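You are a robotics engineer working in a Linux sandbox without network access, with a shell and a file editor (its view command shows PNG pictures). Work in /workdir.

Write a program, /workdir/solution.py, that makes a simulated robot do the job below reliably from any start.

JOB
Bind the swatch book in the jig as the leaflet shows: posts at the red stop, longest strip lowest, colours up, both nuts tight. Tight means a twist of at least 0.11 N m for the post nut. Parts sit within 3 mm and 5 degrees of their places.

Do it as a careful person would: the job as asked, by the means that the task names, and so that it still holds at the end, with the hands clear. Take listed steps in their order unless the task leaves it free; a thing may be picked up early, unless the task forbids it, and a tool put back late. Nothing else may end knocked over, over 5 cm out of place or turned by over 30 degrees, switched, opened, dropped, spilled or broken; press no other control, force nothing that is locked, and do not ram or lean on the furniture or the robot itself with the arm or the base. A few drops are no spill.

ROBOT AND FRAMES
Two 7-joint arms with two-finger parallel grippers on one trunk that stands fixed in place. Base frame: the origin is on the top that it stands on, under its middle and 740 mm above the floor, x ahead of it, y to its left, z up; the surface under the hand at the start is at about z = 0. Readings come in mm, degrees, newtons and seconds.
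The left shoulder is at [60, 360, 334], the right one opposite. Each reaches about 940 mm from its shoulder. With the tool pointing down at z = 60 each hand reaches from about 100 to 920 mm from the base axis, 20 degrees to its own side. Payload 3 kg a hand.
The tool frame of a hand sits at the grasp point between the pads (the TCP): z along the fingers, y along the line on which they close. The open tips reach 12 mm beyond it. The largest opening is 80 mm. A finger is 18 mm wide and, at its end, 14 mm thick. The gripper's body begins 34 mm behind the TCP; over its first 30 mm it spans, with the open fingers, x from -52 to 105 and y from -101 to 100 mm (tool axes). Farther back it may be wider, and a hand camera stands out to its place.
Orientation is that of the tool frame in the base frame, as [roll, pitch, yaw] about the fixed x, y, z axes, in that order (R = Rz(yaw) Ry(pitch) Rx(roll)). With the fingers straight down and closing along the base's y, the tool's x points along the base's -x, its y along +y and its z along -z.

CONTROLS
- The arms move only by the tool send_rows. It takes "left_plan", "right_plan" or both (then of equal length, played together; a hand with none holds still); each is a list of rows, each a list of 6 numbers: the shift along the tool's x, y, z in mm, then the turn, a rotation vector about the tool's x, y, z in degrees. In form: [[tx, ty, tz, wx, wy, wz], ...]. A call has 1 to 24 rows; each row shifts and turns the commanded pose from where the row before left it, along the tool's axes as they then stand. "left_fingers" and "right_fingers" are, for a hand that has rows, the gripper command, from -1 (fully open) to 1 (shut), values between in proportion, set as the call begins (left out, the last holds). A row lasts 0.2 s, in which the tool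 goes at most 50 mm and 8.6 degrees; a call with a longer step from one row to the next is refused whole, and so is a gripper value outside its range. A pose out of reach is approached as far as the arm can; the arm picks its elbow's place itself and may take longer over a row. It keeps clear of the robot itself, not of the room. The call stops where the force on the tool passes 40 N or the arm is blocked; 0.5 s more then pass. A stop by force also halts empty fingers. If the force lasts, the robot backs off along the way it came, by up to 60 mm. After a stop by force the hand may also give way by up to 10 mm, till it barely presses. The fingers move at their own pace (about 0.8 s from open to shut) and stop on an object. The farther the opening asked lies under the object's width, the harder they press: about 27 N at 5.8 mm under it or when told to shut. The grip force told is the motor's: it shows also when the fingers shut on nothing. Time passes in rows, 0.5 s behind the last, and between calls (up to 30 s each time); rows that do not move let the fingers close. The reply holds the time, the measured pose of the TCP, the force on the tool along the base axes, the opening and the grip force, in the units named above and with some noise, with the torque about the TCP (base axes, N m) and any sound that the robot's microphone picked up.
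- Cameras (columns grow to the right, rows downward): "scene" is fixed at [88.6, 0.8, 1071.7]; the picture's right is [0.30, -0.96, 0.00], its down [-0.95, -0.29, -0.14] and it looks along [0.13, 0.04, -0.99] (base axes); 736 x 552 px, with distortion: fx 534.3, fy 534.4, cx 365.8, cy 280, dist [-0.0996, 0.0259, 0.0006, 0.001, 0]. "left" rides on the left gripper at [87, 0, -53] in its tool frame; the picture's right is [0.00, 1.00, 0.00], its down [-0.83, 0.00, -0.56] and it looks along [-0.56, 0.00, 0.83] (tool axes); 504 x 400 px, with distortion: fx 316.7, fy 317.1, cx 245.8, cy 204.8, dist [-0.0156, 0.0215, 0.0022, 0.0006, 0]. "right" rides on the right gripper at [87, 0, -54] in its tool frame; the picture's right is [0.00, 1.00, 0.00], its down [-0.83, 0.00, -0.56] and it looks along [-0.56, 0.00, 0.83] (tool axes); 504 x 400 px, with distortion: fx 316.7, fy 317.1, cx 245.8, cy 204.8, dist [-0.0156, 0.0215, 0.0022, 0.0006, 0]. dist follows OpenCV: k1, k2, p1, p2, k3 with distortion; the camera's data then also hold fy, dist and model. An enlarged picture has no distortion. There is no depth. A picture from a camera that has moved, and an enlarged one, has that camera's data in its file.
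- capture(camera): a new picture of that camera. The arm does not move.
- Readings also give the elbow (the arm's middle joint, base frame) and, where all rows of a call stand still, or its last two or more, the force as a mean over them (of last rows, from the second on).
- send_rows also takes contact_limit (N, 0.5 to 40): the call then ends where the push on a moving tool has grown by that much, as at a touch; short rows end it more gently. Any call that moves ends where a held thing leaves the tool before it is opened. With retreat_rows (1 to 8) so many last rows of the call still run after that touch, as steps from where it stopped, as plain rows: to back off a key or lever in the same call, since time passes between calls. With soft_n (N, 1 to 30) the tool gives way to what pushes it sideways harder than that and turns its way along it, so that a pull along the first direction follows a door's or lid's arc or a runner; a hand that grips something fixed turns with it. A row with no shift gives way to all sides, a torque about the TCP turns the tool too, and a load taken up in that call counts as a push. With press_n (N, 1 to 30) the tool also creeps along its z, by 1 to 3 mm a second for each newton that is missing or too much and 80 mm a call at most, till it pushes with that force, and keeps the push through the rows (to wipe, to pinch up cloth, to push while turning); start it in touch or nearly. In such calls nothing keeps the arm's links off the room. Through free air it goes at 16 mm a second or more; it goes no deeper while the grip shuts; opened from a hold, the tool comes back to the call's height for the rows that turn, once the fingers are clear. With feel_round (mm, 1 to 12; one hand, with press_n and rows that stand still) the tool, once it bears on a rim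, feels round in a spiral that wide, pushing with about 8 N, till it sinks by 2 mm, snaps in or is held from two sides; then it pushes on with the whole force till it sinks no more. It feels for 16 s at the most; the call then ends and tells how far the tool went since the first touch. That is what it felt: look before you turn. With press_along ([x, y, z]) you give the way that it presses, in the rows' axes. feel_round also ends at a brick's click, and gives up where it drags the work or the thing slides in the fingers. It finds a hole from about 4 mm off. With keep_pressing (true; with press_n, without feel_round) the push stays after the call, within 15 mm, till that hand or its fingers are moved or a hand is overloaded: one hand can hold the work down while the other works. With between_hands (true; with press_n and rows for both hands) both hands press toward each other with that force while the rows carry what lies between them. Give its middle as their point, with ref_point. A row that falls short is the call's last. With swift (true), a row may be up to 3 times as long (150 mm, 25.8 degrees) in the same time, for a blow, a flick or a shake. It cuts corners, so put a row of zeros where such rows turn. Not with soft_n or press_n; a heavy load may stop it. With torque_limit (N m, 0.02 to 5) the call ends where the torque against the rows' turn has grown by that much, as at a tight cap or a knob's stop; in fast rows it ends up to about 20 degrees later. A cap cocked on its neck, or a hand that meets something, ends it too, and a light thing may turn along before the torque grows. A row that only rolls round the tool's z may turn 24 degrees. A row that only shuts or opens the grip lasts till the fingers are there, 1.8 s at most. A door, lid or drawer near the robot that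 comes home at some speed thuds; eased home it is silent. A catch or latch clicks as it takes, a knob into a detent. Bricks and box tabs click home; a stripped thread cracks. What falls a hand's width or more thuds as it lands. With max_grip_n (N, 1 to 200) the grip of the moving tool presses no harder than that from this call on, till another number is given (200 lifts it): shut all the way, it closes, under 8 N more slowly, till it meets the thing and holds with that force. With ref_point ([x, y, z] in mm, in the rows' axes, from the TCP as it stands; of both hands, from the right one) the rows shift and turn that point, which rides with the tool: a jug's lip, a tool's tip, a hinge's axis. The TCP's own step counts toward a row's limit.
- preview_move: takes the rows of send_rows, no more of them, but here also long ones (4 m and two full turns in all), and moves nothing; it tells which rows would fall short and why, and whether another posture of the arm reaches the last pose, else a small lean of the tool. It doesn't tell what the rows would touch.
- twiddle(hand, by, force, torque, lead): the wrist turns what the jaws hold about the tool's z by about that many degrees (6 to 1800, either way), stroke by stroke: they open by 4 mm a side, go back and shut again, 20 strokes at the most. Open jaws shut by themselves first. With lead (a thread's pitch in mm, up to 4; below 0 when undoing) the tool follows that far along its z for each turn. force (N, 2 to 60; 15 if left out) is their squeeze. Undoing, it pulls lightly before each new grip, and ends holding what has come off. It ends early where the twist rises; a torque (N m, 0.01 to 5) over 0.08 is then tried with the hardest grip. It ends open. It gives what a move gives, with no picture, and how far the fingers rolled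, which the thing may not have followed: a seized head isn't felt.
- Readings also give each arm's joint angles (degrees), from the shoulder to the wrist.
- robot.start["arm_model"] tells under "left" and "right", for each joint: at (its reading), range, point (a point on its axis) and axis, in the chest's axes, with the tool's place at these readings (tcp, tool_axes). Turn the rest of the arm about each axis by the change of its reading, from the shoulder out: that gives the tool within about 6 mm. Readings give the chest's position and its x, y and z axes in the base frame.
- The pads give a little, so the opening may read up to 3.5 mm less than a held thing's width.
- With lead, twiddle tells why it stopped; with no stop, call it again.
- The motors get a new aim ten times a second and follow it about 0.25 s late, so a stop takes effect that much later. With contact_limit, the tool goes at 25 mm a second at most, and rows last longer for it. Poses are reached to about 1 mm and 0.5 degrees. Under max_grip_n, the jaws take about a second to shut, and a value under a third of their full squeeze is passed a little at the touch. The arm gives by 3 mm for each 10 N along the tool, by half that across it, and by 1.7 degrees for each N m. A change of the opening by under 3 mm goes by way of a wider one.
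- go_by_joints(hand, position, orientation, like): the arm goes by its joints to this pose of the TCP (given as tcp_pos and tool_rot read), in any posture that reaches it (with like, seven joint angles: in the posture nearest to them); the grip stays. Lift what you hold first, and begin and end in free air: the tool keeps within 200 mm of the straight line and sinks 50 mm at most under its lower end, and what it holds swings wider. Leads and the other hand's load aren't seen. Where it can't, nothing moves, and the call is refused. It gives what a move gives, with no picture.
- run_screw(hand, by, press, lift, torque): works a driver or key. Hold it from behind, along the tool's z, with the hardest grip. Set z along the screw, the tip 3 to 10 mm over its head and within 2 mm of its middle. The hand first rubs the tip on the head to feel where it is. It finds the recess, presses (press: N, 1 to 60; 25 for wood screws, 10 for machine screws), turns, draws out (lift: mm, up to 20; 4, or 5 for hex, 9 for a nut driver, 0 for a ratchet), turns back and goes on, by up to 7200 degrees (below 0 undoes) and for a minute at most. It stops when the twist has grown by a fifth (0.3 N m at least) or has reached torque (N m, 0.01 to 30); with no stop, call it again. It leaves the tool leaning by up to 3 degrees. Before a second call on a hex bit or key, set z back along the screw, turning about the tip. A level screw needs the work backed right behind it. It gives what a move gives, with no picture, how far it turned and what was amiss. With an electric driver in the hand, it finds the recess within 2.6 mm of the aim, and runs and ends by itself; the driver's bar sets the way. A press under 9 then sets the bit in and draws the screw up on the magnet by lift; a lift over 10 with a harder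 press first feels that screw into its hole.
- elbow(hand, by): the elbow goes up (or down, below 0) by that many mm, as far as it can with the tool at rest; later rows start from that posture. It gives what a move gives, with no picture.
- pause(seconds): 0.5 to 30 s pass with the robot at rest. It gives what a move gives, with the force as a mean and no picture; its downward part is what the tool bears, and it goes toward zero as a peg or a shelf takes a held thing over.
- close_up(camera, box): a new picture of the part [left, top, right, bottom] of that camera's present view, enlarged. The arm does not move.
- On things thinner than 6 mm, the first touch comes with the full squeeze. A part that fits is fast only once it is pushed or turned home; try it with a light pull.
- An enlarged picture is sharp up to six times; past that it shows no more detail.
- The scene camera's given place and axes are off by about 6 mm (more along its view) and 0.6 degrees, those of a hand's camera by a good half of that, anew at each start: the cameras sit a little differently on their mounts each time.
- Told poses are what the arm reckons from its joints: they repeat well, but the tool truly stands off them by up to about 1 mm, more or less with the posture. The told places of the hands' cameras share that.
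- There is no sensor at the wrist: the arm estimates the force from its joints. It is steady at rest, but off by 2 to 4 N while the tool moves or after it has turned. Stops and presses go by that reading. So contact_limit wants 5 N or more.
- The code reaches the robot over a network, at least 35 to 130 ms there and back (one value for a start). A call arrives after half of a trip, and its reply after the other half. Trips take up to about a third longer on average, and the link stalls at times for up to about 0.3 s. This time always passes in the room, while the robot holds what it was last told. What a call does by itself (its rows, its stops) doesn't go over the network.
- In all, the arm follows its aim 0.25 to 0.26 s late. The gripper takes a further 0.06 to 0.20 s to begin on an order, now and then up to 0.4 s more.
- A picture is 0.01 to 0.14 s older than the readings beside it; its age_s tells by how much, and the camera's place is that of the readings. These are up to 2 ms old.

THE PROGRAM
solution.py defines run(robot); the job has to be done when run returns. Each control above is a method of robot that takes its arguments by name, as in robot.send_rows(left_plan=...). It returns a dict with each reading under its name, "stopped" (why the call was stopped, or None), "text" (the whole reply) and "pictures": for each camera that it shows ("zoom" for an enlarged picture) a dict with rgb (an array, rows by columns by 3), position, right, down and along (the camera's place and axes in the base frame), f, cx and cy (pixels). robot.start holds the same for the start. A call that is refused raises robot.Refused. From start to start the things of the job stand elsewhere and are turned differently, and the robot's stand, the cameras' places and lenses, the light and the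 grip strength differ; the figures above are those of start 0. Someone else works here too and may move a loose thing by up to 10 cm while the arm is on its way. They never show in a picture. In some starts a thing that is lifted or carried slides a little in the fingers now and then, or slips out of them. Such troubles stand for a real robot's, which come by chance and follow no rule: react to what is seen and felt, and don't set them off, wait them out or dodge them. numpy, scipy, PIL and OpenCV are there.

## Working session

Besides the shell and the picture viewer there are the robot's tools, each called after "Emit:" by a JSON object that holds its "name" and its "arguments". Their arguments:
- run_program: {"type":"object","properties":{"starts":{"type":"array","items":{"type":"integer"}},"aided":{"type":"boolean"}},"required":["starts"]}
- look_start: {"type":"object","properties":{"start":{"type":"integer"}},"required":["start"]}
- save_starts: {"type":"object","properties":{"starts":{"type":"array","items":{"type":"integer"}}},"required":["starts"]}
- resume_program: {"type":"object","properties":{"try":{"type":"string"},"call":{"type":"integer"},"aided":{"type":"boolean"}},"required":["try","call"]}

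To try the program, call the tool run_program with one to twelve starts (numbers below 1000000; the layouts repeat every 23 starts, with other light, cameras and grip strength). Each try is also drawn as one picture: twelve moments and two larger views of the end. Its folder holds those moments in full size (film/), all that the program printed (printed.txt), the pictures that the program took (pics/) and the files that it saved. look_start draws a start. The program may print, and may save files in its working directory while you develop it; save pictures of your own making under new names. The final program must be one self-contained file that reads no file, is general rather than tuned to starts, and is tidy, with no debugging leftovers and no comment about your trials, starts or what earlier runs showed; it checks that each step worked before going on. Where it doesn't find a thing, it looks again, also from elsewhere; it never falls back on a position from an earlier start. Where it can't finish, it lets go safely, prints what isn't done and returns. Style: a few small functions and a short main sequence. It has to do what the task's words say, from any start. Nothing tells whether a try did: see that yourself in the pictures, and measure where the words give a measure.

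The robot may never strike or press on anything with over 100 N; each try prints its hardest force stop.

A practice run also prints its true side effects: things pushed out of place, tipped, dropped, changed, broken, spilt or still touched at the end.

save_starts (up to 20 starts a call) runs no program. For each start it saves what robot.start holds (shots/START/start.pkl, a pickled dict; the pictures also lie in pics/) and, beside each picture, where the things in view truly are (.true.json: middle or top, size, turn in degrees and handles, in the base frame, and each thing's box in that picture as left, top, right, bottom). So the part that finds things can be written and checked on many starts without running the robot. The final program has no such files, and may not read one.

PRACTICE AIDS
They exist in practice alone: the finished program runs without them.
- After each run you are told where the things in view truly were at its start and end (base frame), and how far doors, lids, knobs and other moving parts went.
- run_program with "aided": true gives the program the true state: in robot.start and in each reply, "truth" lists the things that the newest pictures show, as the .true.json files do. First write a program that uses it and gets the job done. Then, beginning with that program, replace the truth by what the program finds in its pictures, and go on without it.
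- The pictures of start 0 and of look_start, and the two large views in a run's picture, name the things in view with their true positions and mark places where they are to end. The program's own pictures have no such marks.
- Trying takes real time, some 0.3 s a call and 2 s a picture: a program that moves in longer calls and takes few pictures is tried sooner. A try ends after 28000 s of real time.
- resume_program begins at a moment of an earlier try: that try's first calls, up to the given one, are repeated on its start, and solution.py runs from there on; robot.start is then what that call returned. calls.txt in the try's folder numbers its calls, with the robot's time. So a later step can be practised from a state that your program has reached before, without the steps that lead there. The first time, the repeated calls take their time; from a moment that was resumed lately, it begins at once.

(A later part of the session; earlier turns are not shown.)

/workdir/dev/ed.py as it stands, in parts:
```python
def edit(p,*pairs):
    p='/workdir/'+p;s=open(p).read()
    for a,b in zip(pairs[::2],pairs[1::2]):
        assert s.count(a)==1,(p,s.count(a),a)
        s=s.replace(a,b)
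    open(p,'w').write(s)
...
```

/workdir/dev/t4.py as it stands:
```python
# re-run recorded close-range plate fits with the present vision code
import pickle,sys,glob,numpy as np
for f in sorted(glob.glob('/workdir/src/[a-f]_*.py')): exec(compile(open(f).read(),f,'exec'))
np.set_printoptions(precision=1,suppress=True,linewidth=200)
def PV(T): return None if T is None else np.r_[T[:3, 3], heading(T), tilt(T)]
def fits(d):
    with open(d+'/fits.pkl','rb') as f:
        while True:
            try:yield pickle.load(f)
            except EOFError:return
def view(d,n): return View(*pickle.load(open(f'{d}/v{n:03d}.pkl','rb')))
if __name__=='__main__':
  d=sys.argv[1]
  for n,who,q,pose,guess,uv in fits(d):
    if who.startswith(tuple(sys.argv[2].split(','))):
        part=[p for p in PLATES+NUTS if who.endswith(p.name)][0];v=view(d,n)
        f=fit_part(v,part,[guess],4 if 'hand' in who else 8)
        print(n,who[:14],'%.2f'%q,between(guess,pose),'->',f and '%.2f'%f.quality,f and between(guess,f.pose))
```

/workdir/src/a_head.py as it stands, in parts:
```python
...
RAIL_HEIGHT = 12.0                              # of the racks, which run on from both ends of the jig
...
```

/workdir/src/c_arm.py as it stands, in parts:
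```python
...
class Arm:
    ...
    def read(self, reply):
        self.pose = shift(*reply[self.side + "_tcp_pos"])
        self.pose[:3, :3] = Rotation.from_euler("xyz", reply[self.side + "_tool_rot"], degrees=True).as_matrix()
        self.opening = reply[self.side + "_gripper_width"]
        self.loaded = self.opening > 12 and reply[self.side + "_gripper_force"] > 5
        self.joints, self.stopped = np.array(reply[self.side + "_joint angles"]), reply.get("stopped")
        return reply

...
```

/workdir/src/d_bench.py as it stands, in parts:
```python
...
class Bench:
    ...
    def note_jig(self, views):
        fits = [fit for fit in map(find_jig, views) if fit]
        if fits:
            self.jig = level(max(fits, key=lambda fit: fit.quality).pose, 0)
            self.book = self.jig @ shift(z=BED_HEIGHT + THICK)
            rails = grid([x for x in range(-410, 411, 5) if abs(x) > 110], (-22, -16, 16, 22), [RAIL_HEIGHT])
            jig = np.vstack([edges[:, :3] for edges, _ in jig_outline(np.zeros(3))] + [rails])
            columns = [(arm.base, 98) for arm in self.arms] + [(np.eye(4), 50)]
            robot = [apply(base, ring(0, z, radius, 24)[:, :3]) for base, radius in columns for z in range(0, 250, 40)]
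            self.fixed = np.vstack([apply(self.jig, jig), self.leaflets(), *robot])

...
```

```bash
cd /workdir && cat src/e_plan.py src/f_task.py; cat dev/hooks.py; cat dev/mkd.sh dev/mk.sh
```

```text
# ---------------------------------------------------------------- choosing a grip

# place: distance from a plate's end with the holes; yaw, lean: of the tool against the part;
# depth: how far the finger tips reach below the part's frame; span: what the fingers close on.
Grip = namedtuple("Grip", "place yaw lean depth span cost")


def grips(part):
    if part in NUTS:
        return [Grip(part.length / 2, yaw, 0, -6, part.length, 0) for yaw in range(0, 360, 30)]
    places = [place for place in part.length / 2 + np.arange(-80, 81, 8) if 20 < place < part.length - 9]
    best = part.length / 3 + 14
    edges = [Grip(place, yaw, lean, depth, WIDTH, abs(place - best) / 10 + abs(lean) / 2 + 4 * (depth < 5))
             for place, yaw, lean, depth in product(places, (0, 180), (0, -20, 20), (7, 3))]
    return edges + [Grip(np.mean(HOLES), yaw, 0, -10, 58, -5) for yaw in (90, -90) if part is BACK]


def opening_for(grip):
    return grip.span + (6 if grip.span == WIDTH else 12)


def finger_tips(opening):
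    """Points on the end faces of the fingers."""
    return grid((-7, 0, 7), np.outer((-1, 1), opening / 2 + np.array([0, 6, 12])).ravel(), [FINGER_TIP])


def bite(pose, tool):
    """How far the pads reach below the top of a plate, on the worse side."""
    pads = apply(inverse(pose) @ tool, grid((-7, 7), (-24, 24), [FINGER_TIP]))
    return -pads[:, 2].reshape(2, 2).min(0).max()


def grasp(part, pose, grip):
    """The tool pose for a grip, as deep as the table allows.

    Where a plate lies rolled with one edge on the table, the fingers stay nearly upright.
    """
    roll = np.degrees(np.arcsin(pose[2, 1]))
    for unroll in (0, np.clip(roll, -3, 3) - roll):
        tool = (pose @ shift(part.length / 2 - grip.place) @ turn(x=unroll) @ turn(z=grip.yaw) @ DOWN
                @ turn(y=grip.lean) @ shift(z=grip.depth + 0.45 * abs(unroll) - FINGER_TIP))
        tool = shift(z=max(0.0, -0.7 - apply(tool, finger_tips(opening_for(grip)))[:, 2].min())) @ tool
        if grip.span != WIDTH or bite(pose, tool) > 2.5:
            break
    return tool


def placings(part, seat, held):
    """The tool poses that put a held part on a seat."""
    return [seat @ turn(z=yaw) @ inverse(held) for yaw in (range(0, 360, 30) if part in NUTS else [0])]


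def placing_cost(arm, obstacles, tool, opening, postures):
    """How awkward it is to let go at a tool pose, coming from one of some postures; inf if it cannot be done."""
    able = arm.postures(tool, raised(tool))
    space = room(obstacles, shift(z=8) @ tool, opening) if able else 0
    if space < 0.5:
        return np.inf
    return 3 / space + 3 * (0 not in able) + 6 * set(able).isdisjoint(postures)


def binding_cost(bench, arm, part, held, postures, obstacles):
    """The least cost of bringing a held part to its seat, and the tool pose there."""
    if abs(held[1, 2]) > 0.1 or (part in PLATES[1:] and part.length / 2 - inverse(held)[0, 3] > 95):
        return np.inf, None
    opening = part.length + 12 if part in NUTS else WIDTH + 8
    return min(((placing_cost(arm, obstacles, tool, opening, postures), tool)
                for tool in placings(part, bench.seat(part), held)), key=lambda option: option[0])


def gripping_cost(obstacles, pose, grip, tool):
    """How risky a grip is; BLOCKED or more if the fingers cannot get to it."""
    space = min(room(obstacles, at, opening_for(grip)) for at in (tool, raised(tool)))
    blocked = space < 0.3 or (grip.span == WIDTH and bite(pose, tool) < 1.8)
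    return grip.cost + 8 / max(space, 0.3) + BLOCKED * blocked


def effort(arm, tool):
    way = between(arm.pose, tool)
    return np.linalg.norm(way[:3]) / 400 + np.linalg.norm(way[3:]) / 120


def choose(bench, part, pose, failures):
    """The cheapest cost, arm and grip for a part at a pose. From DETOUR on, the part must be set down between."""
    obstacles, options = bench.obstacles(part), [(np.inf, None, None)]
    for grip in grips(part):
        tool = grasp(part, pose, grip)
        cost = gripping_cost(obstacles, pose, grip, tool)
        for arm in bench.arms:
            postures = arm.postures(tool, raised(tool))
            if postures:
                onward = binding_cost(bench, arm, part, inverse(tool) @ pose, postures, obstacles)[0]
                tried = sum(4 * (abs(old.place - grip.place) < 12) + 3 * ((who, old.yaw) == (arm, grip.yaw))
                            for who, old in failures)
                options.append((cost + min(onward, DETOUR) + tried + effort(arm, tool) + 3 * (0 not in postures), arm, grip))
    return min(options, key=lambda option: option[0])


def free_spot(bench, arm, part, held):
    """A bare place to set a held part down, if possible one from which it can go straight to its seat."""
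    obstacles, height = bench.obstacles(part), 0 if part in NUTS else THICK
    spots = [shift(x, y, height) @ turn(z=yaw) for x, y, yaw in grid(range(140, 460, 20), range(-460, 760, 20), range(0, 360, 90))]
    spots.sort(key=lambda spot: np.linalg.norm(between(spot, arm.pose @ held)))
    area = grid(np.linspace(-1, 1, 15) * (part.length / 2 + 15), np.linspace(-48, 48, 9))
    usable = []
    for spot in spots:
        if (bench.share_of("table", apply(spot, area)) > 0.98
                and gap(apply(inverse(spot), obstacles), area.min(0), area.max(0) + (0, 0, 60)) > 0
                and placing_cost(arm, obstacles, spot @ inverse(held), WIDTH + 12, [arm.posture]) < np.inf):
            if choose(bench, part, spot, [])[0] < 25:
                return spot
            usable.append(spot)
    return usable[0] if usable else None


# ---------------------------------------------------------------- handling parts

def in_hand(arm, part, held, view=None):
    """The pose of a held part in the tool frame, or None if it is gone."""
    if not arm.loaded:
        return None
    view = view or arm.look()
    guesses = [arm.pose @ turn(y=lean) @ held for lean in (0, -8, 8)]
    fit = fit_part(view, part, guesses, 4) or fit_part(view, part, guesses, 10)
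    return inverse(arm.pose) @ fit.pose if fit else held


def pick(bench, arm, part, grip):
    """Grips a part under the hand and lifts it; gives its pose in the tool frame, or None."""
    above = grasp(part, bench.loose[part], grip) @ shift(z=-28)
    if not (arm.move(raised(above), above, opening=opening_for(grip)) and bench.sight(part, arm.look())):
        return None
    pose = bench.loose[part]
    tool = grasp(part, pose, grip)
    start = tool @ shift(z=-11 if grip.span == WIDTH else -20)
    if not (close(tool @ shift(z=-28), above, 6, 6) and arm.ease(start)):
        return None
    arm.move(tool, pace=2, contact_limit=8)
    if between(arm.pose, tool)[2] < 2.2 or (grip.span == WIDTH and bite(pose, arm.pose) > 1):
        arm.fingers(0)
        if -8 < arm.opening - grip.span < 2:
            held = inverse(arm.pose) @ pose
            arm.move(shift(z=30) @ arm.pose, pace=10)
            return in_hand(arm, part, held)
        arm.fingers(max(opening_for(grip), arm.opening + 6))
    arm.move(above)
    return None


def fetch(bench, part, failures):
    """Finds a part and picks it up; gives the arm and the part's pose in its tool frame."""
    looked = False
    for _ in range(20):
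        if part not in bench.loose:
            bench.search(part)
        cost, arm, grip = choose(bench, part, bench.loose[part], failures)
        if arm is None or (looked and cost >= BLOCKED):
            raise Unfinished("no grip on it is in reach")
        tool = grasp(part, bench.loose[part], grip)
        if looked and close(arm.pose, raised(tool), 40, 35) and arm.reaches(tool, arm.posture):
            held = pick(bench, arm, part, grip)
            if held is not None:
                return arm, held
            looked = False
        else:
            bench.make_way_for(arm)
            looked = arm.travel(raised(tool), tool, opening=80) and bench.sight(part, arm.look())
        if not looked:
            failures.append((arm, grip))
    raise Unfinished("I could not get a grip on it")


def resting(part, seat, held):
    """The tool pose that brings a held part as near its seat as the finger tips allow."""
    tool = seat @ inverse(held)
    tips = apply(inverse(held), grid((-7, 7), (-40, 40), [FINGER_TIP]))[:, 2].min()
    return shift(z=max(0.3, 0.8 - tips - (0 if part in NUTS else THICK))) @ tool


def let_go(arm):
    if arm.loaded:
        arm.fingers(arm.opening + 9)
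    arm.move(raised(arm.pose), pace=15)


def set_down(bench, arm, part, held):
    """Lays a held part on the bare table."""
    spot = free_spot(bench, arm, part, held)
    bench.loose[part] = spot = bench.loose[part] if spot is None else spot
    tool = resting(part, spot, held)
    if arm.travel(shift(z=8) @ tool, tool):
        arm.move(tool, pace=2, contact_limit=8)
    elif arm.loaded:
        arm.move(shift(z=tool[2, 3] - arm.pose[2, 3]) @ arm.pose, pace=5, contact_limit=8)
    let_go(arm)


def look_at_book(bench, arm, part, held, tool):
    """Carries a part to just beside its seat and measures it and the book in one picture."""
    middle = apply(inverse(tool) @ bench.book, (np.mean(hole_places(BACK)), 0, 0))
    obstacles = bench.obstacles(part)
    stands = [raised(tool @ shift(middle[0] - ahead, middle[1] + aside), 85)
              for ahead in (35, 10) for aside in (-55, 55)] + [raised(tool)]
    stand = min(stands, key=lambda stand: (not arm.postures(stand, tool), room(obstacles, stand, WIDTH) < 5))
    if not (arm.travel(stand, tool) or (arm.loaded and arm.travel(raised(tool), tool))):
        return None
    view = arm.look()
    held = in_hand(arm, part, held, view)
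    if held is not None:
        view.hide(apply(arm.pose @ held, np.r_[surface(part), surface(part) - (0, 0, THICK)]))
        bench.note_book(view)
    return held


def lay_in_jig(bench, arm, part, held):
    """Lowers the back cover and rubs it round under a light push till it is between the stops."""
    seat = bench.seat(part)
    if not arm.ease(shift(z=5) @ seat @ inverse(held)):
        return False
    arm.move(seat @ inverse(held), pace=2, contact_limit=8)
    corners = [(-2, -2), (-2, 2), (2, 2), (2, -2), (0, 0)]
    arm.move(arm.pose, arm.pose, arm.pose, press_n=6)
    height = arm.pose[2, 3] - (seat @ inverse(held))[2, 3]
    arm.move(*[seat @ shift(x, y, height) @ inverse(held) for x, y in corners], pace=0.85, press_n=6)
    return True


def thread(bench, arm, part, held):
    """Lowers a plate over both posts; tells whether they have come through its holes."""
    seat = bench.seat(part)
    tips = POST_HEIGHT - THICK * (PLATES.index(part) - 1)
    for x, y in AIMS:
        tool = seat @ shift(x, y) @ inverse(held)
        if not arm.ease(shift(z=tips + 2) @ tool):
            return False
        arm.move(shift(z=tips - 6) @ tool, pace=1.5, contact_limit=8)
        held = in_hand(arm, part, held)
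        if held is None:
            return False
        holes = apply(inverse(seat) @ arm.pose @ held, grid(hole_places(part), [0]))
        if holes[:, 2].max() < tips - 3 and abs(holes[:, 1]).max() < 3:
            end = resting(part, seat @ shift(x / 2, y / 2), held)
            if not arm.move(end, pace=4, contact_limit=12):
                arm.move(end, pace=4, contact_limit=8)
            return True
        arm.move(shift(z=8) @ arm.pose)
    return False


def turn_tight(bench, arm, nut):
    """Turns the nut between the fingers till the twist stops them; gives how far that was, or None."""
    rolled = 0
    for _ in range(6):
        reply = arm.read(arm.robot.twiddle(hand=arm.side, by=720, force=15, torque=TWIST, lead=PITCH))
        rolled += reply["fingers rolled"]
        if arm.stopped:
            return rolled if "torque asked" in arm.stopped else None
        if arm.pose[2, 3] - FINGER_TIP < bench.seat(nut)[2, 3] + 3:
            break
    return None


def screw_on(bench, arm, part, held):
    """Sets a nut on the tip of its post and runs it down; tells whether the tip went in."""
    seat = bench.seat(part)
    tip = POST_HEIGHT - THICK * (len(PLATES) - 1)
    for x, y in AIMS:
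        tool = min(placings(part, seat @ shift(x, y), held), key=lambda tool: abs(between(arm.pose, tool)[5]))
        if not arm.ease(shift(z=tip + 3) @ tool):
            return False
        arm.move(shift(z=3) @ tool, pace=1.5, contact_limit=8)
        held = in_hand(arm, part, held)
        if held is None:
            return False
        if between(seat, arm.pose @ held)[2] < tip - 2.5:
            turn_tight(bench, arm, part)
            return True
        arm.move(shift(z=8) @ arm.pose)
    return False


def is_seated(bench, arm, part):
    """Looks whether a part that was let go lies in its place."""
    bench.loose[part] = seat = bench.seat(part)
    if not bench.sight(part, arm.look()):
        return False
    limits = (5, 5, 9, 9, 9, 180) if part in NUTS else (2.2, 2.2, 2, 2.5, 1, 1.5) if part is BACK else (3, 3, 3, 4, 2, 3)
    return (abs(between(seat, bench.loose[part])) < limits).all()


def bind(bench, part):
    """Brings one part to its place in the book, trying again till it is seen there."""
    put = lay_in_jig if part is BACK else screw_on if part in NUTS else thread
    failures = []
    for _ in range(8):
        arm, held = fetch(bench, part, failures)
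        cost, tool = binding_cost(bench, arm, part, held, [arm.posture], bench.obstacles(part))
        seen = look_at_book(bench, arm, part, held, tool) if cost < np.inf else None
        if seen is not None and put(bench, arm, part, seen):
            let_go(arm)
            if is_seated(bench, arm, part):
                del bench.loose[part]
                bench.bound.append(part)
                return
        elif arm.loaded:
            set_down(bench, arm, part, held)
        else:
            arm.move(raised(arm.pose), opening=80)
            bench.sight(part, arm.look())
    raise Unfinished("it would not go into its place")


def try_nut(bench, nut):
    """Takes hold of a nut on its post and tightens it; tells whether it was tight already."""
    obstacles = bench.obstacles(nut)
    options = [(arm, grasp(nut, bench.seat(nut), grip)) for arm in bench.arms for grip in grips(nut)]
    arm, tool = min(options, key=lambda option: effort(*option) + placing_cost(
        option[0], obstacles, option[1], nut.length + 14, [option[0].posture]))
    bench.make_way_for(arm)
    if not (arm.travel(shift(z=30) @ tool, tool, opening=nut.length + 14) and arm.move(tool, pace=4, contact_limit=10)):
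        raise Unfinished("I cannot get at the " + nut.name)
    rolled = turn_tight(bench, arm, nut)
    let_go(arm)
    return rolled is not None and rolled < 20


def tighten(bench):
    """Tries both nuts in turn till neither gives any more."""
    if not any(all([try_nut(bench, nut) for nut in NUTS]) for _ in range(4)):
        raise Unfinished("the nuts do not get tight")


def run(robot):
    bench = Bench(robot)
    try:
        for part in PLATES + NUTS:
            bind(bench, part)
        tighten(bench)
        print("The swatch book is bound.")
    except (Unfinished, robot.Refused) as reason:
        left = [part.name for part in PLATES + NUTS if part not in bench.bound] + ["tightening the nuts"]
        print(f"Stopped at: {left[0]} ({reason}). Not done: {', '.join(left)}.")
    for arm in bench.arms:
        arm.park()

# ---- practice-only logging
import pickle as _pk, sys as _sys, time as _time
np.set_printoptions(precision=2, suppress=True, linewidth=220)
_LOG = open('log.txt', 'w'); _N = [0]; _T = [0]
def dbg(*a):
    print(f'[{_N[0]} {_T[0]:.0f}s]', *a, file=_LOG, flush=True)
def PV(T): return None if T is None else np.r_[T[:3, 3], heading(T), tilt(T)]
class _Spy:
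    def __init__(s, r): s._r = r; s.start = r.start; s.Refused = r.Refused
    def __getattr__(s, n):
        def f(**k):
            _N[0] += 1
            fr = _sys._getframe(1); who = []
            while fr and len(who) < 4: who.append(fr.f_code.co_name); fr = fr.f_back
            try: r = getattr(s._r, n)(**k)
            except s._r.Refused as e:
                dbg('  REFUSED', n, e); raise
            _T[0] = r.get('t', _T[0])
            h = k.get('hand') or ('left' if 'left_plan' in k else 'right')
            if n == 'preview_move': dbg('  preview', h, r['text'][:230])
            elif n in ('close_up', 'capture'): s.truth = r.get('truth')
            else:
                extra = [l for l in r['text'].split('\n') if not l.startswith(('t:', 'left_', 'right_', 'chest', 'left joints', 'right joints'))]
                dbg('  ', '<'.join(w for w in who if w not in ('move', '_run', 'run', 'g', '<genexpr>', '<module>')), h[0], r[h + '_tcp_pos'], r[h + '_tool_rot'], 'F', r[h + '_ft_force'], 'w', r[h + '_gripper_width'], 'q', [round(q) for q in r[h + '_joint angles']], {a: b for a, b in k.items() if not a.endswith(('plan', 'fingers')) and a not in ('hand', 'position', 'orientation', 'like')} or '', extra or '', 'STOP' if r.get('stopped') else '')
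            return r
        return f
_vi = View.__init__
def _vinit(self, picture, camera, balance, fingers=()):
    _vi(self, picture, camera, balance, fingers); self.n = _N[0]
    _pk.dump((picture, camera, balance, fingers), open(f'v{_N[0]:03d}.pkl', 'wb'))
View.__init__ = _vinit
_fo = fit_outline; _bf = best_fit; _deep = [0]; _FITS = open('fits.pkl', 'wb')
def _note(view, outline, fit, guess):
    if fit.pose is None: return
    fr = _sys._getframe(2); who = fr.f_code.co_name
    if who == 'fit_part':
        who = fr.f_back.f_code.co_name + ' ' + fr.f_locals['part'].name
        if who.startswith('find_part') and fit.quality < .55: return
        if who.startswith('sight') and fr.f_back.f_locals['part'] != fr.f_locals['part']: return
    dbg('  FIT', who, 'view', view.n, PV(fit.pose), 'q %.2f' % fit.quality, 'moved', between(guess, fit.pose) if guess is not None else '')
    _pk.dump((view.n, who, fit.quality, fit.pose, guess, np.vstack([view.project(apply(fit.pose, e[:, :3])) for e, _ in outline(apply(inverse(fit.pose), view.camera[:3, 3]))])), _FITS); _FITS.flush()
def fit_outline(view, outline, guess, *a):
    fit = _fo(view, outline, guess, *a)
    if not _deep[0]: _note(view, outline, fit, guess)
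    return fit
def best_fit(view, outline, guesses, *a):
    guesses = list(guesses)
    _deep[0] += 1; fit = _bf(view, outline, guesses, *a); _deep[0] -= 1
    _note(view, outline, fit, guesses[0] if guesses else None); return fit
def _show(x):
    if isinstance(x, np.ndarray): return str(PV(x)) if x.shape == (4, 4) else str(x)
    if isinstance(x, Arm): return x.side + str(x.posture)
    if isinstance(x, Part): return x.name
    if isinstance(x, (float, np.floating)): return '%.1f' % x
    if isinstance(x, tuple): return '(' + ' '.join(map(_show, x)) + ')'
    return '' if isinstance(x, (Bench, View, list)) else str(x)
def _trace(name):
    f = globals()[name]
    def g(*a, **k):
        if _sys._getframe(1).f_code.co_name == 'free_spot': return f(*a, **k)
        if name == 'bind': dbg('=====', a[1].name)
        r = f(*a, **k); dbg('>>', name, *[_show(x) for x in a if isinstance(x, (Arm, Part))], '->', _show(r)); return r
    globals()[name] = g
for _n in 'bind choose pick free_spot set_down look_at_book lay_in_jig thread screw_on is_seated try_nut turn_tight press_home nudge'.split():
    if _n in globals(): _trace(_n)
_run = run
def run(robot):
    t = _time.process_time()
    try: _run(_Spy(robot))
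    finally: dbg('cpu', _time.process_time() - t)
#!/bin/sh
cd /workdir; dev/mk.sh src/[a-f]_*.py dev/hooks.py "$@"; python -m pyflakes solution.py 2>/dev/null | head
#!/bin/sh
cd /workdir; cat "$@" > solution.py; python -c "import ast;ast.parse(open('solution.py').read())"
```

```bash
cd /workdir && ls dev runs shots 2>/dev/null | head -150; cat dev/t5.py; cat dev/lay.py; cat dev/sm.py; nproc; free -g
```

```text
dev:
am.py
base0.py
cal.py
col.py
ed.py
fin.py
geo.py
hooks.py
jig.py
kin.py
lay.py
lg.sh
mk.sh
mkd.sh
mount0.npy
mount1.npy
ov.py
res.py
show.py
sm.py
src_old
t1.py
t2.py
t3.py
t4.py
t5.py
tri.py
x1.py
x2.py
x3.py
x4.py

runs:
002_start0
003_start0
004_start0
005_start0
006_start0
006_start10
006_start2
006_start24
006_start3
006_start6
006_start9
007_start5
008_start5
009_start0
009_start5
009_start7
010_start7
011_start5
012_start7
013_start5
014_start7
015_start0
015_start2
015_start3
015_start4
015_start6
015_start8

shots:
0
1
10
11
2
3
4
5
6
7
8
9
# offline survey from a run's recorded views
import sys;sys.path.insert(0,'/workdir/dev')
exec(open('/workdir/dev/t4.py').read().split("if __name__")[0])
import re,os,time
class Rb: pass
def load(d,nv=4):
    d='/workdir/runs/'+d;r=Rb();r.start=pickle.load(open('/workdir/shots/0/start.pkl','rb'))
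    b=Bench(r);views=[view(d,int(f[-7:-4])) for f in sorted(glob.glob(d+'/v*.pkl'))[:nv]]
    for v in views:b.chart(v)
    b.note_jig(views)
    for p in PLATES+NUTS:b.find(p,views)
    return b,views
if __name__=='__main__':
  for d in sys.argv[1:]:
    b,views=load(d);lf=b.leaflets();lf=lf[lf[:,2]==0]
    print('==',d,PV(b.jig),'leaf',lf[::8,:2].astype(int).tolist())
    for p in PLATES+NUTS:
        if p not in b.loose:print('  missing',p.name);continue
        t=time.time();c,a,g=choose(b,p,b.loose[p],[])
        tool=grasp(p,b.loose[p],g) if a else None
        print('  ',p.name[:6],PV(b.loose[p]).round().astype(int),round(c,1),a and a.side[0],g and tuple(g[:4]),a and set(a.postures(tool,raised(tool))),a and 'tilt %.0f'%tilt(tool))
        del b.loose[p];b.bound.append(p)
import json,glob,sys
for s in map(int,sys.argv[1:]):
    seen={}
    for f in glob.glob(f'shots/{s}/**/*.true.json',recursive=True):
        for t in json.load(open(f))['things']:
            p=t.get('centre') or t.get('top')
            seen[(t['name'],tuple(round(x) for x in p))]=t
    out=[]
    for (n,p),t in sorted(seen.items(),key=lambda kv:-kv[0][1][1]):
        if any(k in n for k in('strip','cover','post nut','leaflet')):
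            L=max(t['size'])
            if 'strip' in n and p[2]==14 and abs(t['yaw'])<3 and abs(p[0]-270)<6: continue
            out.append(f"{n.split()[-1][:3] if 'cover' not in n else n[:4]}{L if 'strip' in n else ''}{list(p)}@{t['yaw']:.0f}".replace(' ','').replace('.0','')+(f"/{t['tilt']}" if t.get('tilt') else ''))
    print(s,' '.join(out))
# one line per run: the calls each part took and what went amiss
import sys,re
for d in sys.argv[1:]:
    out=[];cur=None
    for l in open(f'/workdir/runs/{d}/log.txt'):
        m=re.match(r'\[(\d+) ',l)
        if not m:continue
        n=int(m[1]);ev=None
        if '=====' in l: cur=[l.split('===== ')[1][:3]+'@%d'%n];out.append(cur);continue
        if '>> pick' in l: ev=re.search(r'pick (\w)\D+?(-?\d)',l).expand(r'\1\2')+('!' if 'None' in l else '')
        elif '>> look_at_book' in l and 'None' in l: ev='LOST%d'%n
        elif re.search('>> (thread|screw_on|lay_in_jig|is_seated|try_nut).*False',l): ev=l.split()[3].upper()+str(n)
        elif '>> set_down' in l: ev='setdown%d'%n
        elif '>> turn_tight' in l: ev='T'+l.split('-> ')[1].strip().replace('.0','')
        elif '>> ' in l and l.split()[3] in ('upright','nudge','drag','right_nut','flip'): ev=l.split()[3]+str(n)
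        elif 'REFUSED' in l: ev='ref%d'%n
        elif 'out of reach' in l: ev='short%d'%n
        elif 'search' in l and not any(e.startswith('search') for e in cur[-1:]) and n>20: ev='search%d'%n
        elif 'STOP' in l and 'as much as was asked' not in l and 'torque asked' not in l: ev='STOP%d'%n
        elif 'sound' in l or 'heard' in l: ev='snd%d'%n
        if ev and cur is not None: cur.append(ev)
    print(d,'|',' '.join(c[0]+':'+','.join(c[1:14])+('..' if len(c)>14 else '') for c in out),'| end',n,l.split()[-1][:5])
2
               total        used        free      shared  buff/cache   available
Mem:               3           0           3           0           0           3
Swap:              0           0           0
```

View /workdir/start0/pics/000_scene.png

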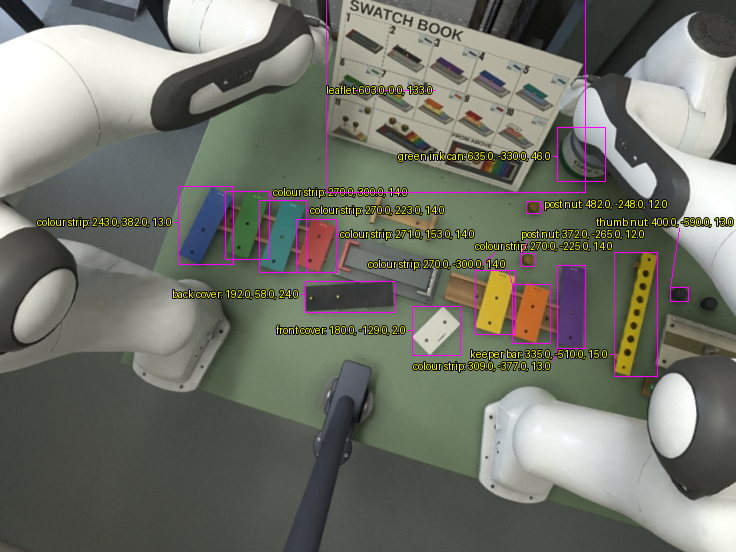

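```bash
cd /workdir && python - <<'E'
exec(open('dev/ed.py').read())
edit('src/d_bench.py','if abs(x) > 110], (-22, -16, 16, 22), [RAIL_HEIGHT])','if abs(x) > 120], (-28, -20, 20, 28), [RAIL_HEIGHT])')
edit('src/d_bench.py','range(-410, 411, 5)','range(-405, 406, 5)')
E
cat dev/ed.py; cat dev/t4.py; dev/mkd.sh; python dev/lay.py 0 1 2 3 4 5 6 7 8 9 10 11; python dev/t5.py 015_start0 015_start2 015_start3 015_start4 015_start6 015_start8
```

```text
def edit(p,*pairs):
    p='/workdir/'+p;s=open(p).read()
    for a,b in zip(pairs[::2],pairs[1::2]):
        assert s.count(a)==1,(p,s.count(a),a)
        s=s.replace(a,b)
    open(p,'w').write(s)
def swap(p,name,text,indent=''):
    """replace the def called name by text"""
    import re
    p='/workdir/'+p;s=open(p).read()
    m=re.search(rf'^{indent}def {name}\(.*?(?=\n\n+{indent}\S|\n\n+\S|\n*\Z)',s,re.S|re.M);assert m,name
    open(p,'w').write(s[:m.start()]+text.strip('\n')+s[m.end():])
# re-run recorded close-range plate fits with the present vision code
import pickle,sys,glob,numpy as np
for f in sorted(glob.glob('/workdir/src/[a-f]_*.py')): exec(compile(open(f).read(),f,'exec'))
np.set_printoptions(precision=1,suppress=True,linewidth=200)
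def PV(T): return None if T is None else np.r_[T[:3, 3], heading(T), tilt(T)]
def fits(d):
    with open(d+'/fits.pkl','rb') as f:
        while True:
            try:yield pickle.load(f)
            except EOFError:return
def view(d,n): return View(*pickle.load(open(f'{d}/v{n:03d}.pkl','rb')))
if __name__=='__main__':
  d=sys.argv[1]
  for n,who,q,pose,guess,uv in fits(d):
    if who.startswith(tuple(sys.argv[2].split(','))):
        part=[p for p in PLATES+NUTS if who.endswith(p.name)][0];v=view(d,n)
        f=fit_part(v,part,[guess],4 if 'hand' in who else 8)
        print(n,who[:14],'%.2f'%q,between(guess,pose),'->',f and '%.2f'%f.quality,f and between(guess,f.pose))
0 str154[243,382,13]@-10/8 back[192,58,24]@-69/5 lea[603,0,133]@-90 fron[180,-129,2]@-28 nut[482,-248,12]@140 nut[372,-265,12]@149 str165[309,-377,13]@9/7
1 str154[281,376,14]@-7 str143[235,231,12]@2/8 str99[259,152,14]@2 back[428,146,25]@-100/4 lea[606,-17,133]@-91 fron[146,-68,2]@29 nut[441,-178,12]@110 nut[426,-296,12]@31 str165[308,-374,13]@6/8
2 str154[276,697,14]@-5 str143[237,526,12]@-2/9 str99[277,450,14]@-1 lea[604,300,133]@-90 back[389,272,28]@143/13 fron[270,150,14]@0 nut[359,142,12]@147 nut[473,70,12]@55 str165[321,-82,11]@-6/7
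3 str154[228,805,11]@8/22 back[429,599,19]@88 lea[590,363,133]@-88 fron[383,284,2]@13 nut[442,203,12]@-119 nut[369,143,12]@-21 str165[333,-13,8]@19/15
4 str154[335,700,10]@-12/6 back[364,453,25]@-104/4 lea[584,340,133]@-91 nut[430,171,12]@143 fron[274,151,14]@2 nut[384,125,12]@-171 str165[253,-108,11]@-10/23
5 str154[386,372,2]@0 back[414,214,19]@-60 lea[606,-15,133]@-88 fron[154,-83,2]@5 nut[411,-188,12]@4 nut[467,-313,12]@127 str165[390,-400,2]@7
6 str154[256,678,14]@-1 str143[223,531,11]@-1/7 str99[274,458,14]@3 lea[591,290,133]@-89 back[424,259,26]@-86/20 fron[243,152,13]@2/15 nut[377,127,12]@-5 nut[450,120,12]@-175 str165[334,-102,10]@-10/6
7 str154[229,697,11]@5/7 str99[258,449,14]@5 back[411,401,19]@-43 lea[604,300,133]@-90 nut[361,169,12]@136 nut[409,153,12]@79 fron[270,150,14]@0 str110[264,8,14]@-2 str165[192,-101,9]@18/5
8 back[412,556,19]@40 str99[152,491,2]@0 nut[369,296,12]@-6 fron[270,250,14]@0 nut[433,149,12]@125 str165[304,17,13]@3/8
9 str154[181,736,12]@3/8 str132[216,644,14]@-2 str143[220,575,14]@0 str99[220,500,14]@0 lea[562,361,133]@-90 back[353,261,28]@-60/6 fron[83,243,2]@6 str121[216,131,14]@-2 nut[330,130,12]@137 str110[220,50,14]@0 str165[182,-58,12]@11/14
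10 str154[215,515,9]@2/17 back[377,216,26]@110/5 lea[583,198,133]@-96 fron[276,-51,14]@-3 nut[475,-154,12]@-64 nut[417,-246,12]@-36 str165[280,-309,12]@13/13
11 str154[278,370,14]@2 back[420,159,19]@128 lea[606,38,133]@-91 fron[270,-150,14]@0 nut[380,-213,12]@144 str110[263,-297,14]@0 nut[420,-320,12]@179 str165[238,-410,10]@-9/20
== 015_start0 [269.   -0.9   0.   89.9   0. ] leaf [[510, -700], [512, -620], [600, -340], [510, -200], [510, -120], [510, -40], [510, 40], [510, 120], [510, 200]]
   back c [193  55   6 110   1] -1.5 r (np.float64(42.0), -90, 0, -10) {0} tilt 1
   purple [ 309 -380   10 -171    5] 15.9 r (np.float64(90.5), 0, 0, 7) {1, -1} tilt 5
   blue s [241 377  14 170   8] 72.4 l (np.float64(109.0), 0, 0, 7) {1, -1} tilt 8
   teal s [269 221  12 180   3] 15.4 l (np.float64(31.5), 0, 0, 7) {-1} tilt 3
   green  [269 298  10 180   1] 17.2 l (np.float64(26.0), 0, 0, 7) {-1} tilt 1
   yellow [ 270 -226   11 -180    3] 14.2 r (np.float64(52.5), 0, 0, 7) {-1} tilt 3
   orange [ 270 -302   12 -180    3] 14.0 r (np.float64(55.0), 0, 0, 7) {1, -1} tilt 3
   red st [270 150  12 178   2] 15.7 r (np.float64(49.5), 0, 0, 3) {0} tilt 2
   front  [ 181 -132    7  151    2] 13.8 r (np.float64(44.0), 0, 0, 7) {-1} tilt 2
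   first  [ 483 -251    0    0    0] 3.5 r (11.7, 30, 0, -6) {0} tilt 0
   second [ 372 -267    0    0    0] 2.6 r (11.7, 0, 0, -6) {0, 1} tilt 0
== 015_start2 [270.5 301.8   0.   89.8   0. ] leaf [[512, -700], [512, -620], [512, -540], [512, -460], [512, -380], [512, -300], [602, -50], [512, 90], [512, 170], [510, 250], [510, 330], [510, 410], [510, 490]]
   back c [388 271  13 -38   9] 1.8 l (np.float64(42.0), 90, 0, -10) {0, 1} tilt 9
   purple [323 -81   9 175   4] 13.7 l (np.float64(82.5), 180, 0, 7) {0} tilt 4
   blue s [276 700  13 176   3] 16.2 l (np.float64(29.0), 180, 0, 7) {0} tilt 3
   teal s [236 524  14 178   9] 12.9 l (np.float64(55.5), 0, 0, 7) {1, -1} tilt 9
   green  [ 270  598    9 -180    2] 15.3 l (np.float64(26.0), 180, 0, 7) {1, -1} tilt 2
   yellow [272  75  13 180   2] 8.3 l (np.float64(52.5), 0, 0, 7) {0, -1} tilt 2
   orange [ 271    3   13 -180    2] 12.7 l (np.float64(55.0), 180, 0, 7) {0} tilt 2
   red st [278 448  11 179   0] 22.7 l (np.float64(81.5), 0, 0, 3) {1, -1} tilt 0
   front  [ 272  153   11 -180    3] 14.0 l (np.float64(44.0), 0, 0, 7) {-1} tilt 3
   first  [474  72   0   0   0] 12.3 l (11.7, 0, 0, -6) {0} tilt 0
   second [361 144   0   0   0] 5.7 l (11.7, 0, 0, -6) {0, 1} tilt 0
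== 015_start3 [267.7 399.6   0.   90.    0. ] leaf [[515, -520], [512, -440], [512, -360], [512, -280], [512, -200], [605, -110], [605, 50], [505, 130], [500, 210], [495, 290], [492, 370], [490, 450], [487, 530]]
   back c [425 594  10 -92   1] 6.8 l (np.float64(42.0), 90, 0, -10) {0} tilt 1
   purple [ 336  -12   10 -160   14] 63.1 r (np.float64(74.5), 180, 0, 7) {0} tilt 3
   blue s [ 226  806   13 -171   23] 63.4 l (np.float64(69.0), 180, 0, 7) {0} tilt 3
   teal s [267 625  11 180   1] 9.6 l (np.float64(79.5), 180, 0, 7) {0, 1, -1} tilt 1
   green  [266 713  11 179   1] 18.4 l (np.float64(26.0), 180, 0, 7) {0} tilt 1
   yellow [ 273  177   13 -180    2] 16.7 l (np.float64(52.5), 180, 0, 7) {1} tilt 2
   orange [ 264  107   12 -180    2] 12.5 l (np.float64(55.0), 180, 0, 7) {0, 1} tilt 2
   red st [268 549  13 180   2] 18.4 l (np.float64(49.5), 180, 0, 3) {1, -1} tilt 2
   front  [ 380  286    6 -167    1] 12.8 l (np.float64(44.0), 180, 0, 7) {0, 1} tilt 1
   first  [373 146   0   0   0] 5.6 l (11.7, 0, 0, -6) {0, 1} tilt 0
   second [441 203   0   0   0] 11.5 l (11.7, 0, 0, -6) {0} tilt 0
== 015_start4 [272.2 300.2   0.   90.5   0. ] leaf [[510, -700], [510, -620], [510, -540], [510, -460], [510, -380], [510, -300], [600, -80], [602, 0], [485, 140], [487, 220], [490, 300], [490, 380], [492, 460], [495, 540]]
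   back c [364 450  14  76   5] 6.7 l (np.float64(72.0), 0, 0, 7) {0, 1} tilt 5
   purple [ 252 -107   11  171    2] 14.3 l (np.float64(50.5), 180, 0, 7) {0} tilt 2
   blue s [336 700  10 168   6] 14.4 l (np.float64(85.0), 180, 0, 7) {0} tilt 6
   teal s [ 270  526   11 -180    1] 13.2 l (np.float64(79.5), 180, 0, 7) {1, -1} tilt 1
   green  [ 271  599   11 -180    3] 12.1 l (np.float64(58.0), 180, 0, 7) {1, -1} tilt 3
   yellow [271  73  13 180   1] 30.1 l (np.float64(52.5), 180, 20, 3) {0} tilt 20
   orange [ 268    3   13 -179    2] 13.1 l (np.float64(55.0), 180, 0, 7) {0} tilt 2
   red st [ 271  450   13 -180    2] 14.9 l (np.float64(49.5), 0, 0, 7) {1, -1} tilt 2
   front  [ 275  149   12 -178    1] 11.3 l (np.float64(44.0), 0, 0, 7) {-1} tilt 1
   first  [431 171   0   0   0] 11.6 l (11.7, 0, 0, -6) {0} tilt 0
   second [382 128   0   0   0] 11.7 l (11.7, 0, 0, -6) {0} tilt 0
== 015_start6 [271.2 301.2   0.   90.2   0. ] leaf [[510, -700], [510, -620], [512, -540], [512, -460], [510, -380], [510, -300], [602, -70], [607, 10], [502, 120], [500, 200], [500, 280], [497, 360], [497, 440], [500, 520]]
   back c [420 259  13  95  17] 7.9 l (np.float64(42.0), -90, 0, -10) {0} tilt 17
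   purple [ 335 -100   10  169    5] 13.8 l (np.float64(82.5), 180, 0, 7) {0} tilt 5
   blue s [255 681  12 179   0] 8.5 l (np.float64(45.0), 180, 0, 7) {0, -1} tilt 0
   teal s [222 534  12 180   7] 15.3 l (np.float64(39.5), 0, 0, 7) {1, -1} tilt 7
   green  [ 271  600   10 -180    1] 12.2 l (np.float64(58.0), 180, 0, 7) {1, -1} tilt 1
   yellow [ 271   77   15 -180    2] 12.4 l (np.float64(52.5), 0, 0, 7) {0, -1} tilt 2
   orange [ 271    1   11 -180    2] 12.7 l (np.float64(55.0), 180, 0, 7) {0} tilt 2
   red st [ 274  460   13 -176    3] 14.2 l (np.float64(49.5), 0, 0, 7) {1, -1} tilt 3
   front  [ 243  155   12 -177   12] 18.7 l (np.float64(28.0), 0, 0, 3) {-1} tilt 12
   first  [452 121   0   0   0] 11.8 l (11.7, 0, 0, -6) {0} tilt 0
   second [378 128   0   0   0] 11.7 l (11.7, 0, 0, -6) {0} tilt 0
== 015_start8 [269.  400.8   0.   90.2   0. ] leaf [[515, -620], [510, -540], [512, -460], [510, -380], [512, -300], [510, -220], [602, -140], [602, 40], [600, 120], [507, 200], [507, 280], [507, 360], [507, 440], [507, 520], [507, 600]]
   back c [ 408  555    9 -139    1] 1.2 l (np.float64(42.0), 90, 0, -10) {0, -1} tilt 1
   purple [ 302   20   12 -178    6] 14.0 l (np.float64(50.5), 180, 0, 7) {0} tilt 6
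   blue s [ 271  767   15 -180    3] 20.1 l (np.float64(29.0), 180, 0, 7) {0} tilt 3
   teal s [ 268  625   12 -180    1] 9.5 l (np.float64(79.5), 180, 0, 7) {0, 1, -1} tilt 1
   green  [ 268  701   11 -180    1] 16.6 l (np.float64(58.0), 180, 0, 7) {0} tilt 1
   yellow [ 268  175   13 -180    2] 18.5 l (np.float64(52.5), 180, 0, 7) {1} tilt 2
   orange [ 269  100   12 -180    1] 12.5 l (np.float64(55.0), 180, 0, 7) {0, 1} tilt 1
   red st [ 150  490    8 -180    1] 1034.8 l (np.float64(49.5), 180, 0, 7) {-1} tilt 1
   front  [ 268  250   11 -180    1] 16.8 l (np.float64(52.0), 180, 0, 7) {1} tilt 1
   first  [368 296   0   0   0] 6.2 l (11.7, 30, 0, -6) {0, 1} tilt 0
   second [434 151   0   0   0] 11.6 l (11.7, 0, 0, -6) {0} tilt 0
```

```bash
cd /workdir && cat dev/res.py dev/x4.py dev/ov.py dev/lg.sh; python dev/sm.py 015_start0 015_start3 015_start6 015_start8; tail -5 runs/015_start3/calls.txt; tail -4 runs/015_start8/calls.txt; du -sh runs; df -h . | tail -1
```

```text
AM={'left': {'at': [14.73, -47.01, -47.47, 163.24, -38.76, 59.33, 0.37], 'range': [[-164.0, 164.0], [-99.0, 99.0], [-164.0, 164.0], [6.0, 174.0], [-164.0, 164.0], [-33.0, 179.0], [-209.0, 119.0]], 'point': [[60.0, 360.0, 0.0], [60.0, 360.0, 0.0], [-163.5, 418.8, 215.5], [-111.3, 467.9, 256.3], [252.1, 516.9, 115.6], [252.1, 516.9, 115.6], [340.1, 516.2, 8.6]], 'axis': [[0.0, 0.0, -1.0], [0.2543, 0.9671, 0.0], [0.7074, -0.186, -0.6819], [-0.3141, 0.7815, -0.539], [-0.8599, 0.0063, 0.5104], [0.0069, 1.0, -0.0008], [0.0003, 0.0008, 1.0]], 'slides': [False, False, False, False, False, False, False], 'tcp': [340.0, 516.2, -91.4], 'tool_axes': [[-1.0, 0.0004, 0.0003], [0.0004, 1.0, -0.0008], [-0.0003, -0.0008, -1.0]]}, 'right': {'at': [35.39, 15.01, 4.34, 98.26, -1.22, 66.74, 40.08], 'range': [[-164.0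, 164.0], [-99.0, 99.0], [-164.0, 164.0], [6.0, 174.0], [-164.0, 164.0], [-33.0, 179.0], [-209.0, 119.0]], 'point': [[60.0, -360.0, 0.0], [60.0, -360.0, 0.0], [126.7, -312.6, 305.2], [187.9, -261.5, 283.9], [484.0, -14.8, 208.3], [484.0, -14.8, 208.3], [551.4, 41.9, 101.3]], 'axis': [[0.0, 0.0, 1.0], [-0.5791, 0.8153, 0.0], [0.2112, 0.15, 0.9659], [-0.6371, 0.7705, 0.0196], [0.7033, 0.5915, -0.3944], [-0.6437, 0.7653, 0.0001], [0.0004, 0.0004, -1.0]], 'slides': [False, False, False, False, False, False, False], 'tcp': [551.4, 42.0, 1.3], 'tool_axes': [[-1.0, 0.0003, -0.0004], [0.0003, 1.0, 0.0004], [0.0004, 0.0004, -1.0]]}}

def tool_at(x,y,z,yaw=0,lean=0): return shift(x,y,z)@turn(z=yaw)@DOWN@turn(y=lean)
def mkarms(robot):
    s=dict(robot.start)
    s['arm_model']=AM;s['chest position']=[0,0,334]
    s['pictures']={h:robot.capture(camera=h)['pictures'][h] for h in('left','right')}
    robot.start=s
    return Arm(robot,'left'),Arm(robot,'right')
def gj(a,t,like):
    ang=Rotation.from_matrix(t[:3,:3]).as_euler("xyz",degrees=True)
    try:
        a.read(a.robot.go_by_joints(hand=a.side,position=t[:3,3].tolist(),orientation=ang.tolist(),like=[float(x) for x in like]));return True
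    except a.robot.Refused: return False
def run(robot):
    L,R=mkarms(robot);dbg('loaded',L.loaded,robot.start['left_gripper_force'])
    for y,p in ((700,1),(700,0),(0,-1),(0,0),(0,1),(0,0),(900,-1),(900,0)):
        ok=L.change_posture(p,tool_at(270,y,90));dbg('TRY',y,p,ok,L.posture)
        if not ok:break
# usage: ov.py rundir cols scale view...
import sys,pickle,cv2,numpy as np
sys.path.insert(0,'/workdir');from mont import mont
d=sys.argv[1];F=[]
with open(d+'/fits.pkl','rb') as f:
    while True:
        try:F.append(pickle.load(f))
        except EOFError:break
s=float(sys.argv[3]);ims=[]
import glob
V=[int(f[-7:-4]) for f in glob.glob(d+'/v*.pkl')]
for n in map(int,sys.argv[4:]):
    n=min(V,key=lambda v:abs(v-n))
    p=pickle.load(open(f'{d}/v{n:03d}.pkl','rb'))[0]
    im=cv2.resize(p['rgb'],None,fx=s,fy=s,interpolation=cv2.INTER_CUBIC if s>1 else cv2.INTER_AREA)
    for k,who,q,_,_,uv in F:
        if k==n:
            for u in np.clip(uv,-2000,2000):cv2.circle(im,tuple(np.round(((u+.5)*s-.5)*16).astype(int).tolist()),8,(0,255,255) if q>.58 else (255,0,255),-1,cv2.LINE_AA,4)
    cv2.putText(im,str(n),(5,18),0,.6,(255,255,0),2);ims.append(im)
mont(ims,'/tmp/a.png',int(sys.argv[2]))
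#!/bin/bash
# lg.sh rundir from to [width] [exclude-regex]: log lines by call number, compacted
awk -v a=$2 -v b=$3 '{n=substr($1,2)+0; if(n>=a&&n<=b)print}' /workdir/runs/$1/log.txt | grep -vE "${5:-ease<}" | sed -E "s/^\[([0-9]+) [0-9]+s\]/\1/; s/the commanded pose now lies[^\"']*//; s/the force on the tool changed by as much as was asked/LIMIT/; s/, / /g; s/ +/ /g; s/\[ /[/g; s/<bind//; s/'s line as far along as the tool got//; s/(right|left) hand out of reach approached as far as the arm can/SHORT/; s/(<[a-z_]+)(<[a-z_]+)+/\1/; s/'contact_limit': /cl/; s/'stops so far[^']*'//; s/ F \[[^]]*\]//; s/go_by_joints it found no way there; nothing moved/gj noway/" | cut -c1-${4:-220}
015_start0 | bac@0:r0 pur@35:short39,ref41,short42,ref44,ref45,short46,ref48,ref49,short50,ref52,ref53,short54,ref56.. blu@135:short138,r0!,ref140,ref141,short142,short144,r0!,ref146,ref147,r0,ref162,ref163 tea@175:r0 gre@199:r0 yel@223:l0 ora@253:l0 red@277:r0 fro@306:l0 fir@333:l0,T2162 sec@360:l0,T2162,T2,T2 | end 400 44.45
015_start3 | bac@0:l0 pur@43:l0,setdown64,r0 blu@90:l0,setdown113,l0 tea@152:STOP163,l-1!,l-1 gre@187:l0 yel@220: | end 229 35.77
015_start6 | bac@0:l0,short39,short40,short43,IS_SEATED46,search48,short62,r0!,ref64,ref65,short66,ref68,ref69.. pur@117:ref119,ref120,r0 blu@149:ref151,ref152,STOP165,l0!,l0,STOP178,setdown179,search182,l0 tea@224:l-1 gre@248:l-1 yel@272:r0 ora@302:ref304,ref305,r0,short322,ref324,ref325,ref326 red@338:ref340,ref341,l1 fro@370:r0,STOP393,LOST393,search398,ref574,ref575,search580 | end 751 94.25
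015_start8 | bac@0:l0 pur@42:search52,l0 blu@97: | end 103 26.56
225 359.4 s send_rows
226 362.3 s send_rows
227 362.4 s close_up
228 368.4 s send_rows
229 371.3 s send_rows
100 201.9 s go_by_joints
101 204.9 s send_rows
102 204.9 s close_up
103 208.3 s send_rows
816M	runs
/dev/vda        252G  2.2G   79G   3% /
```

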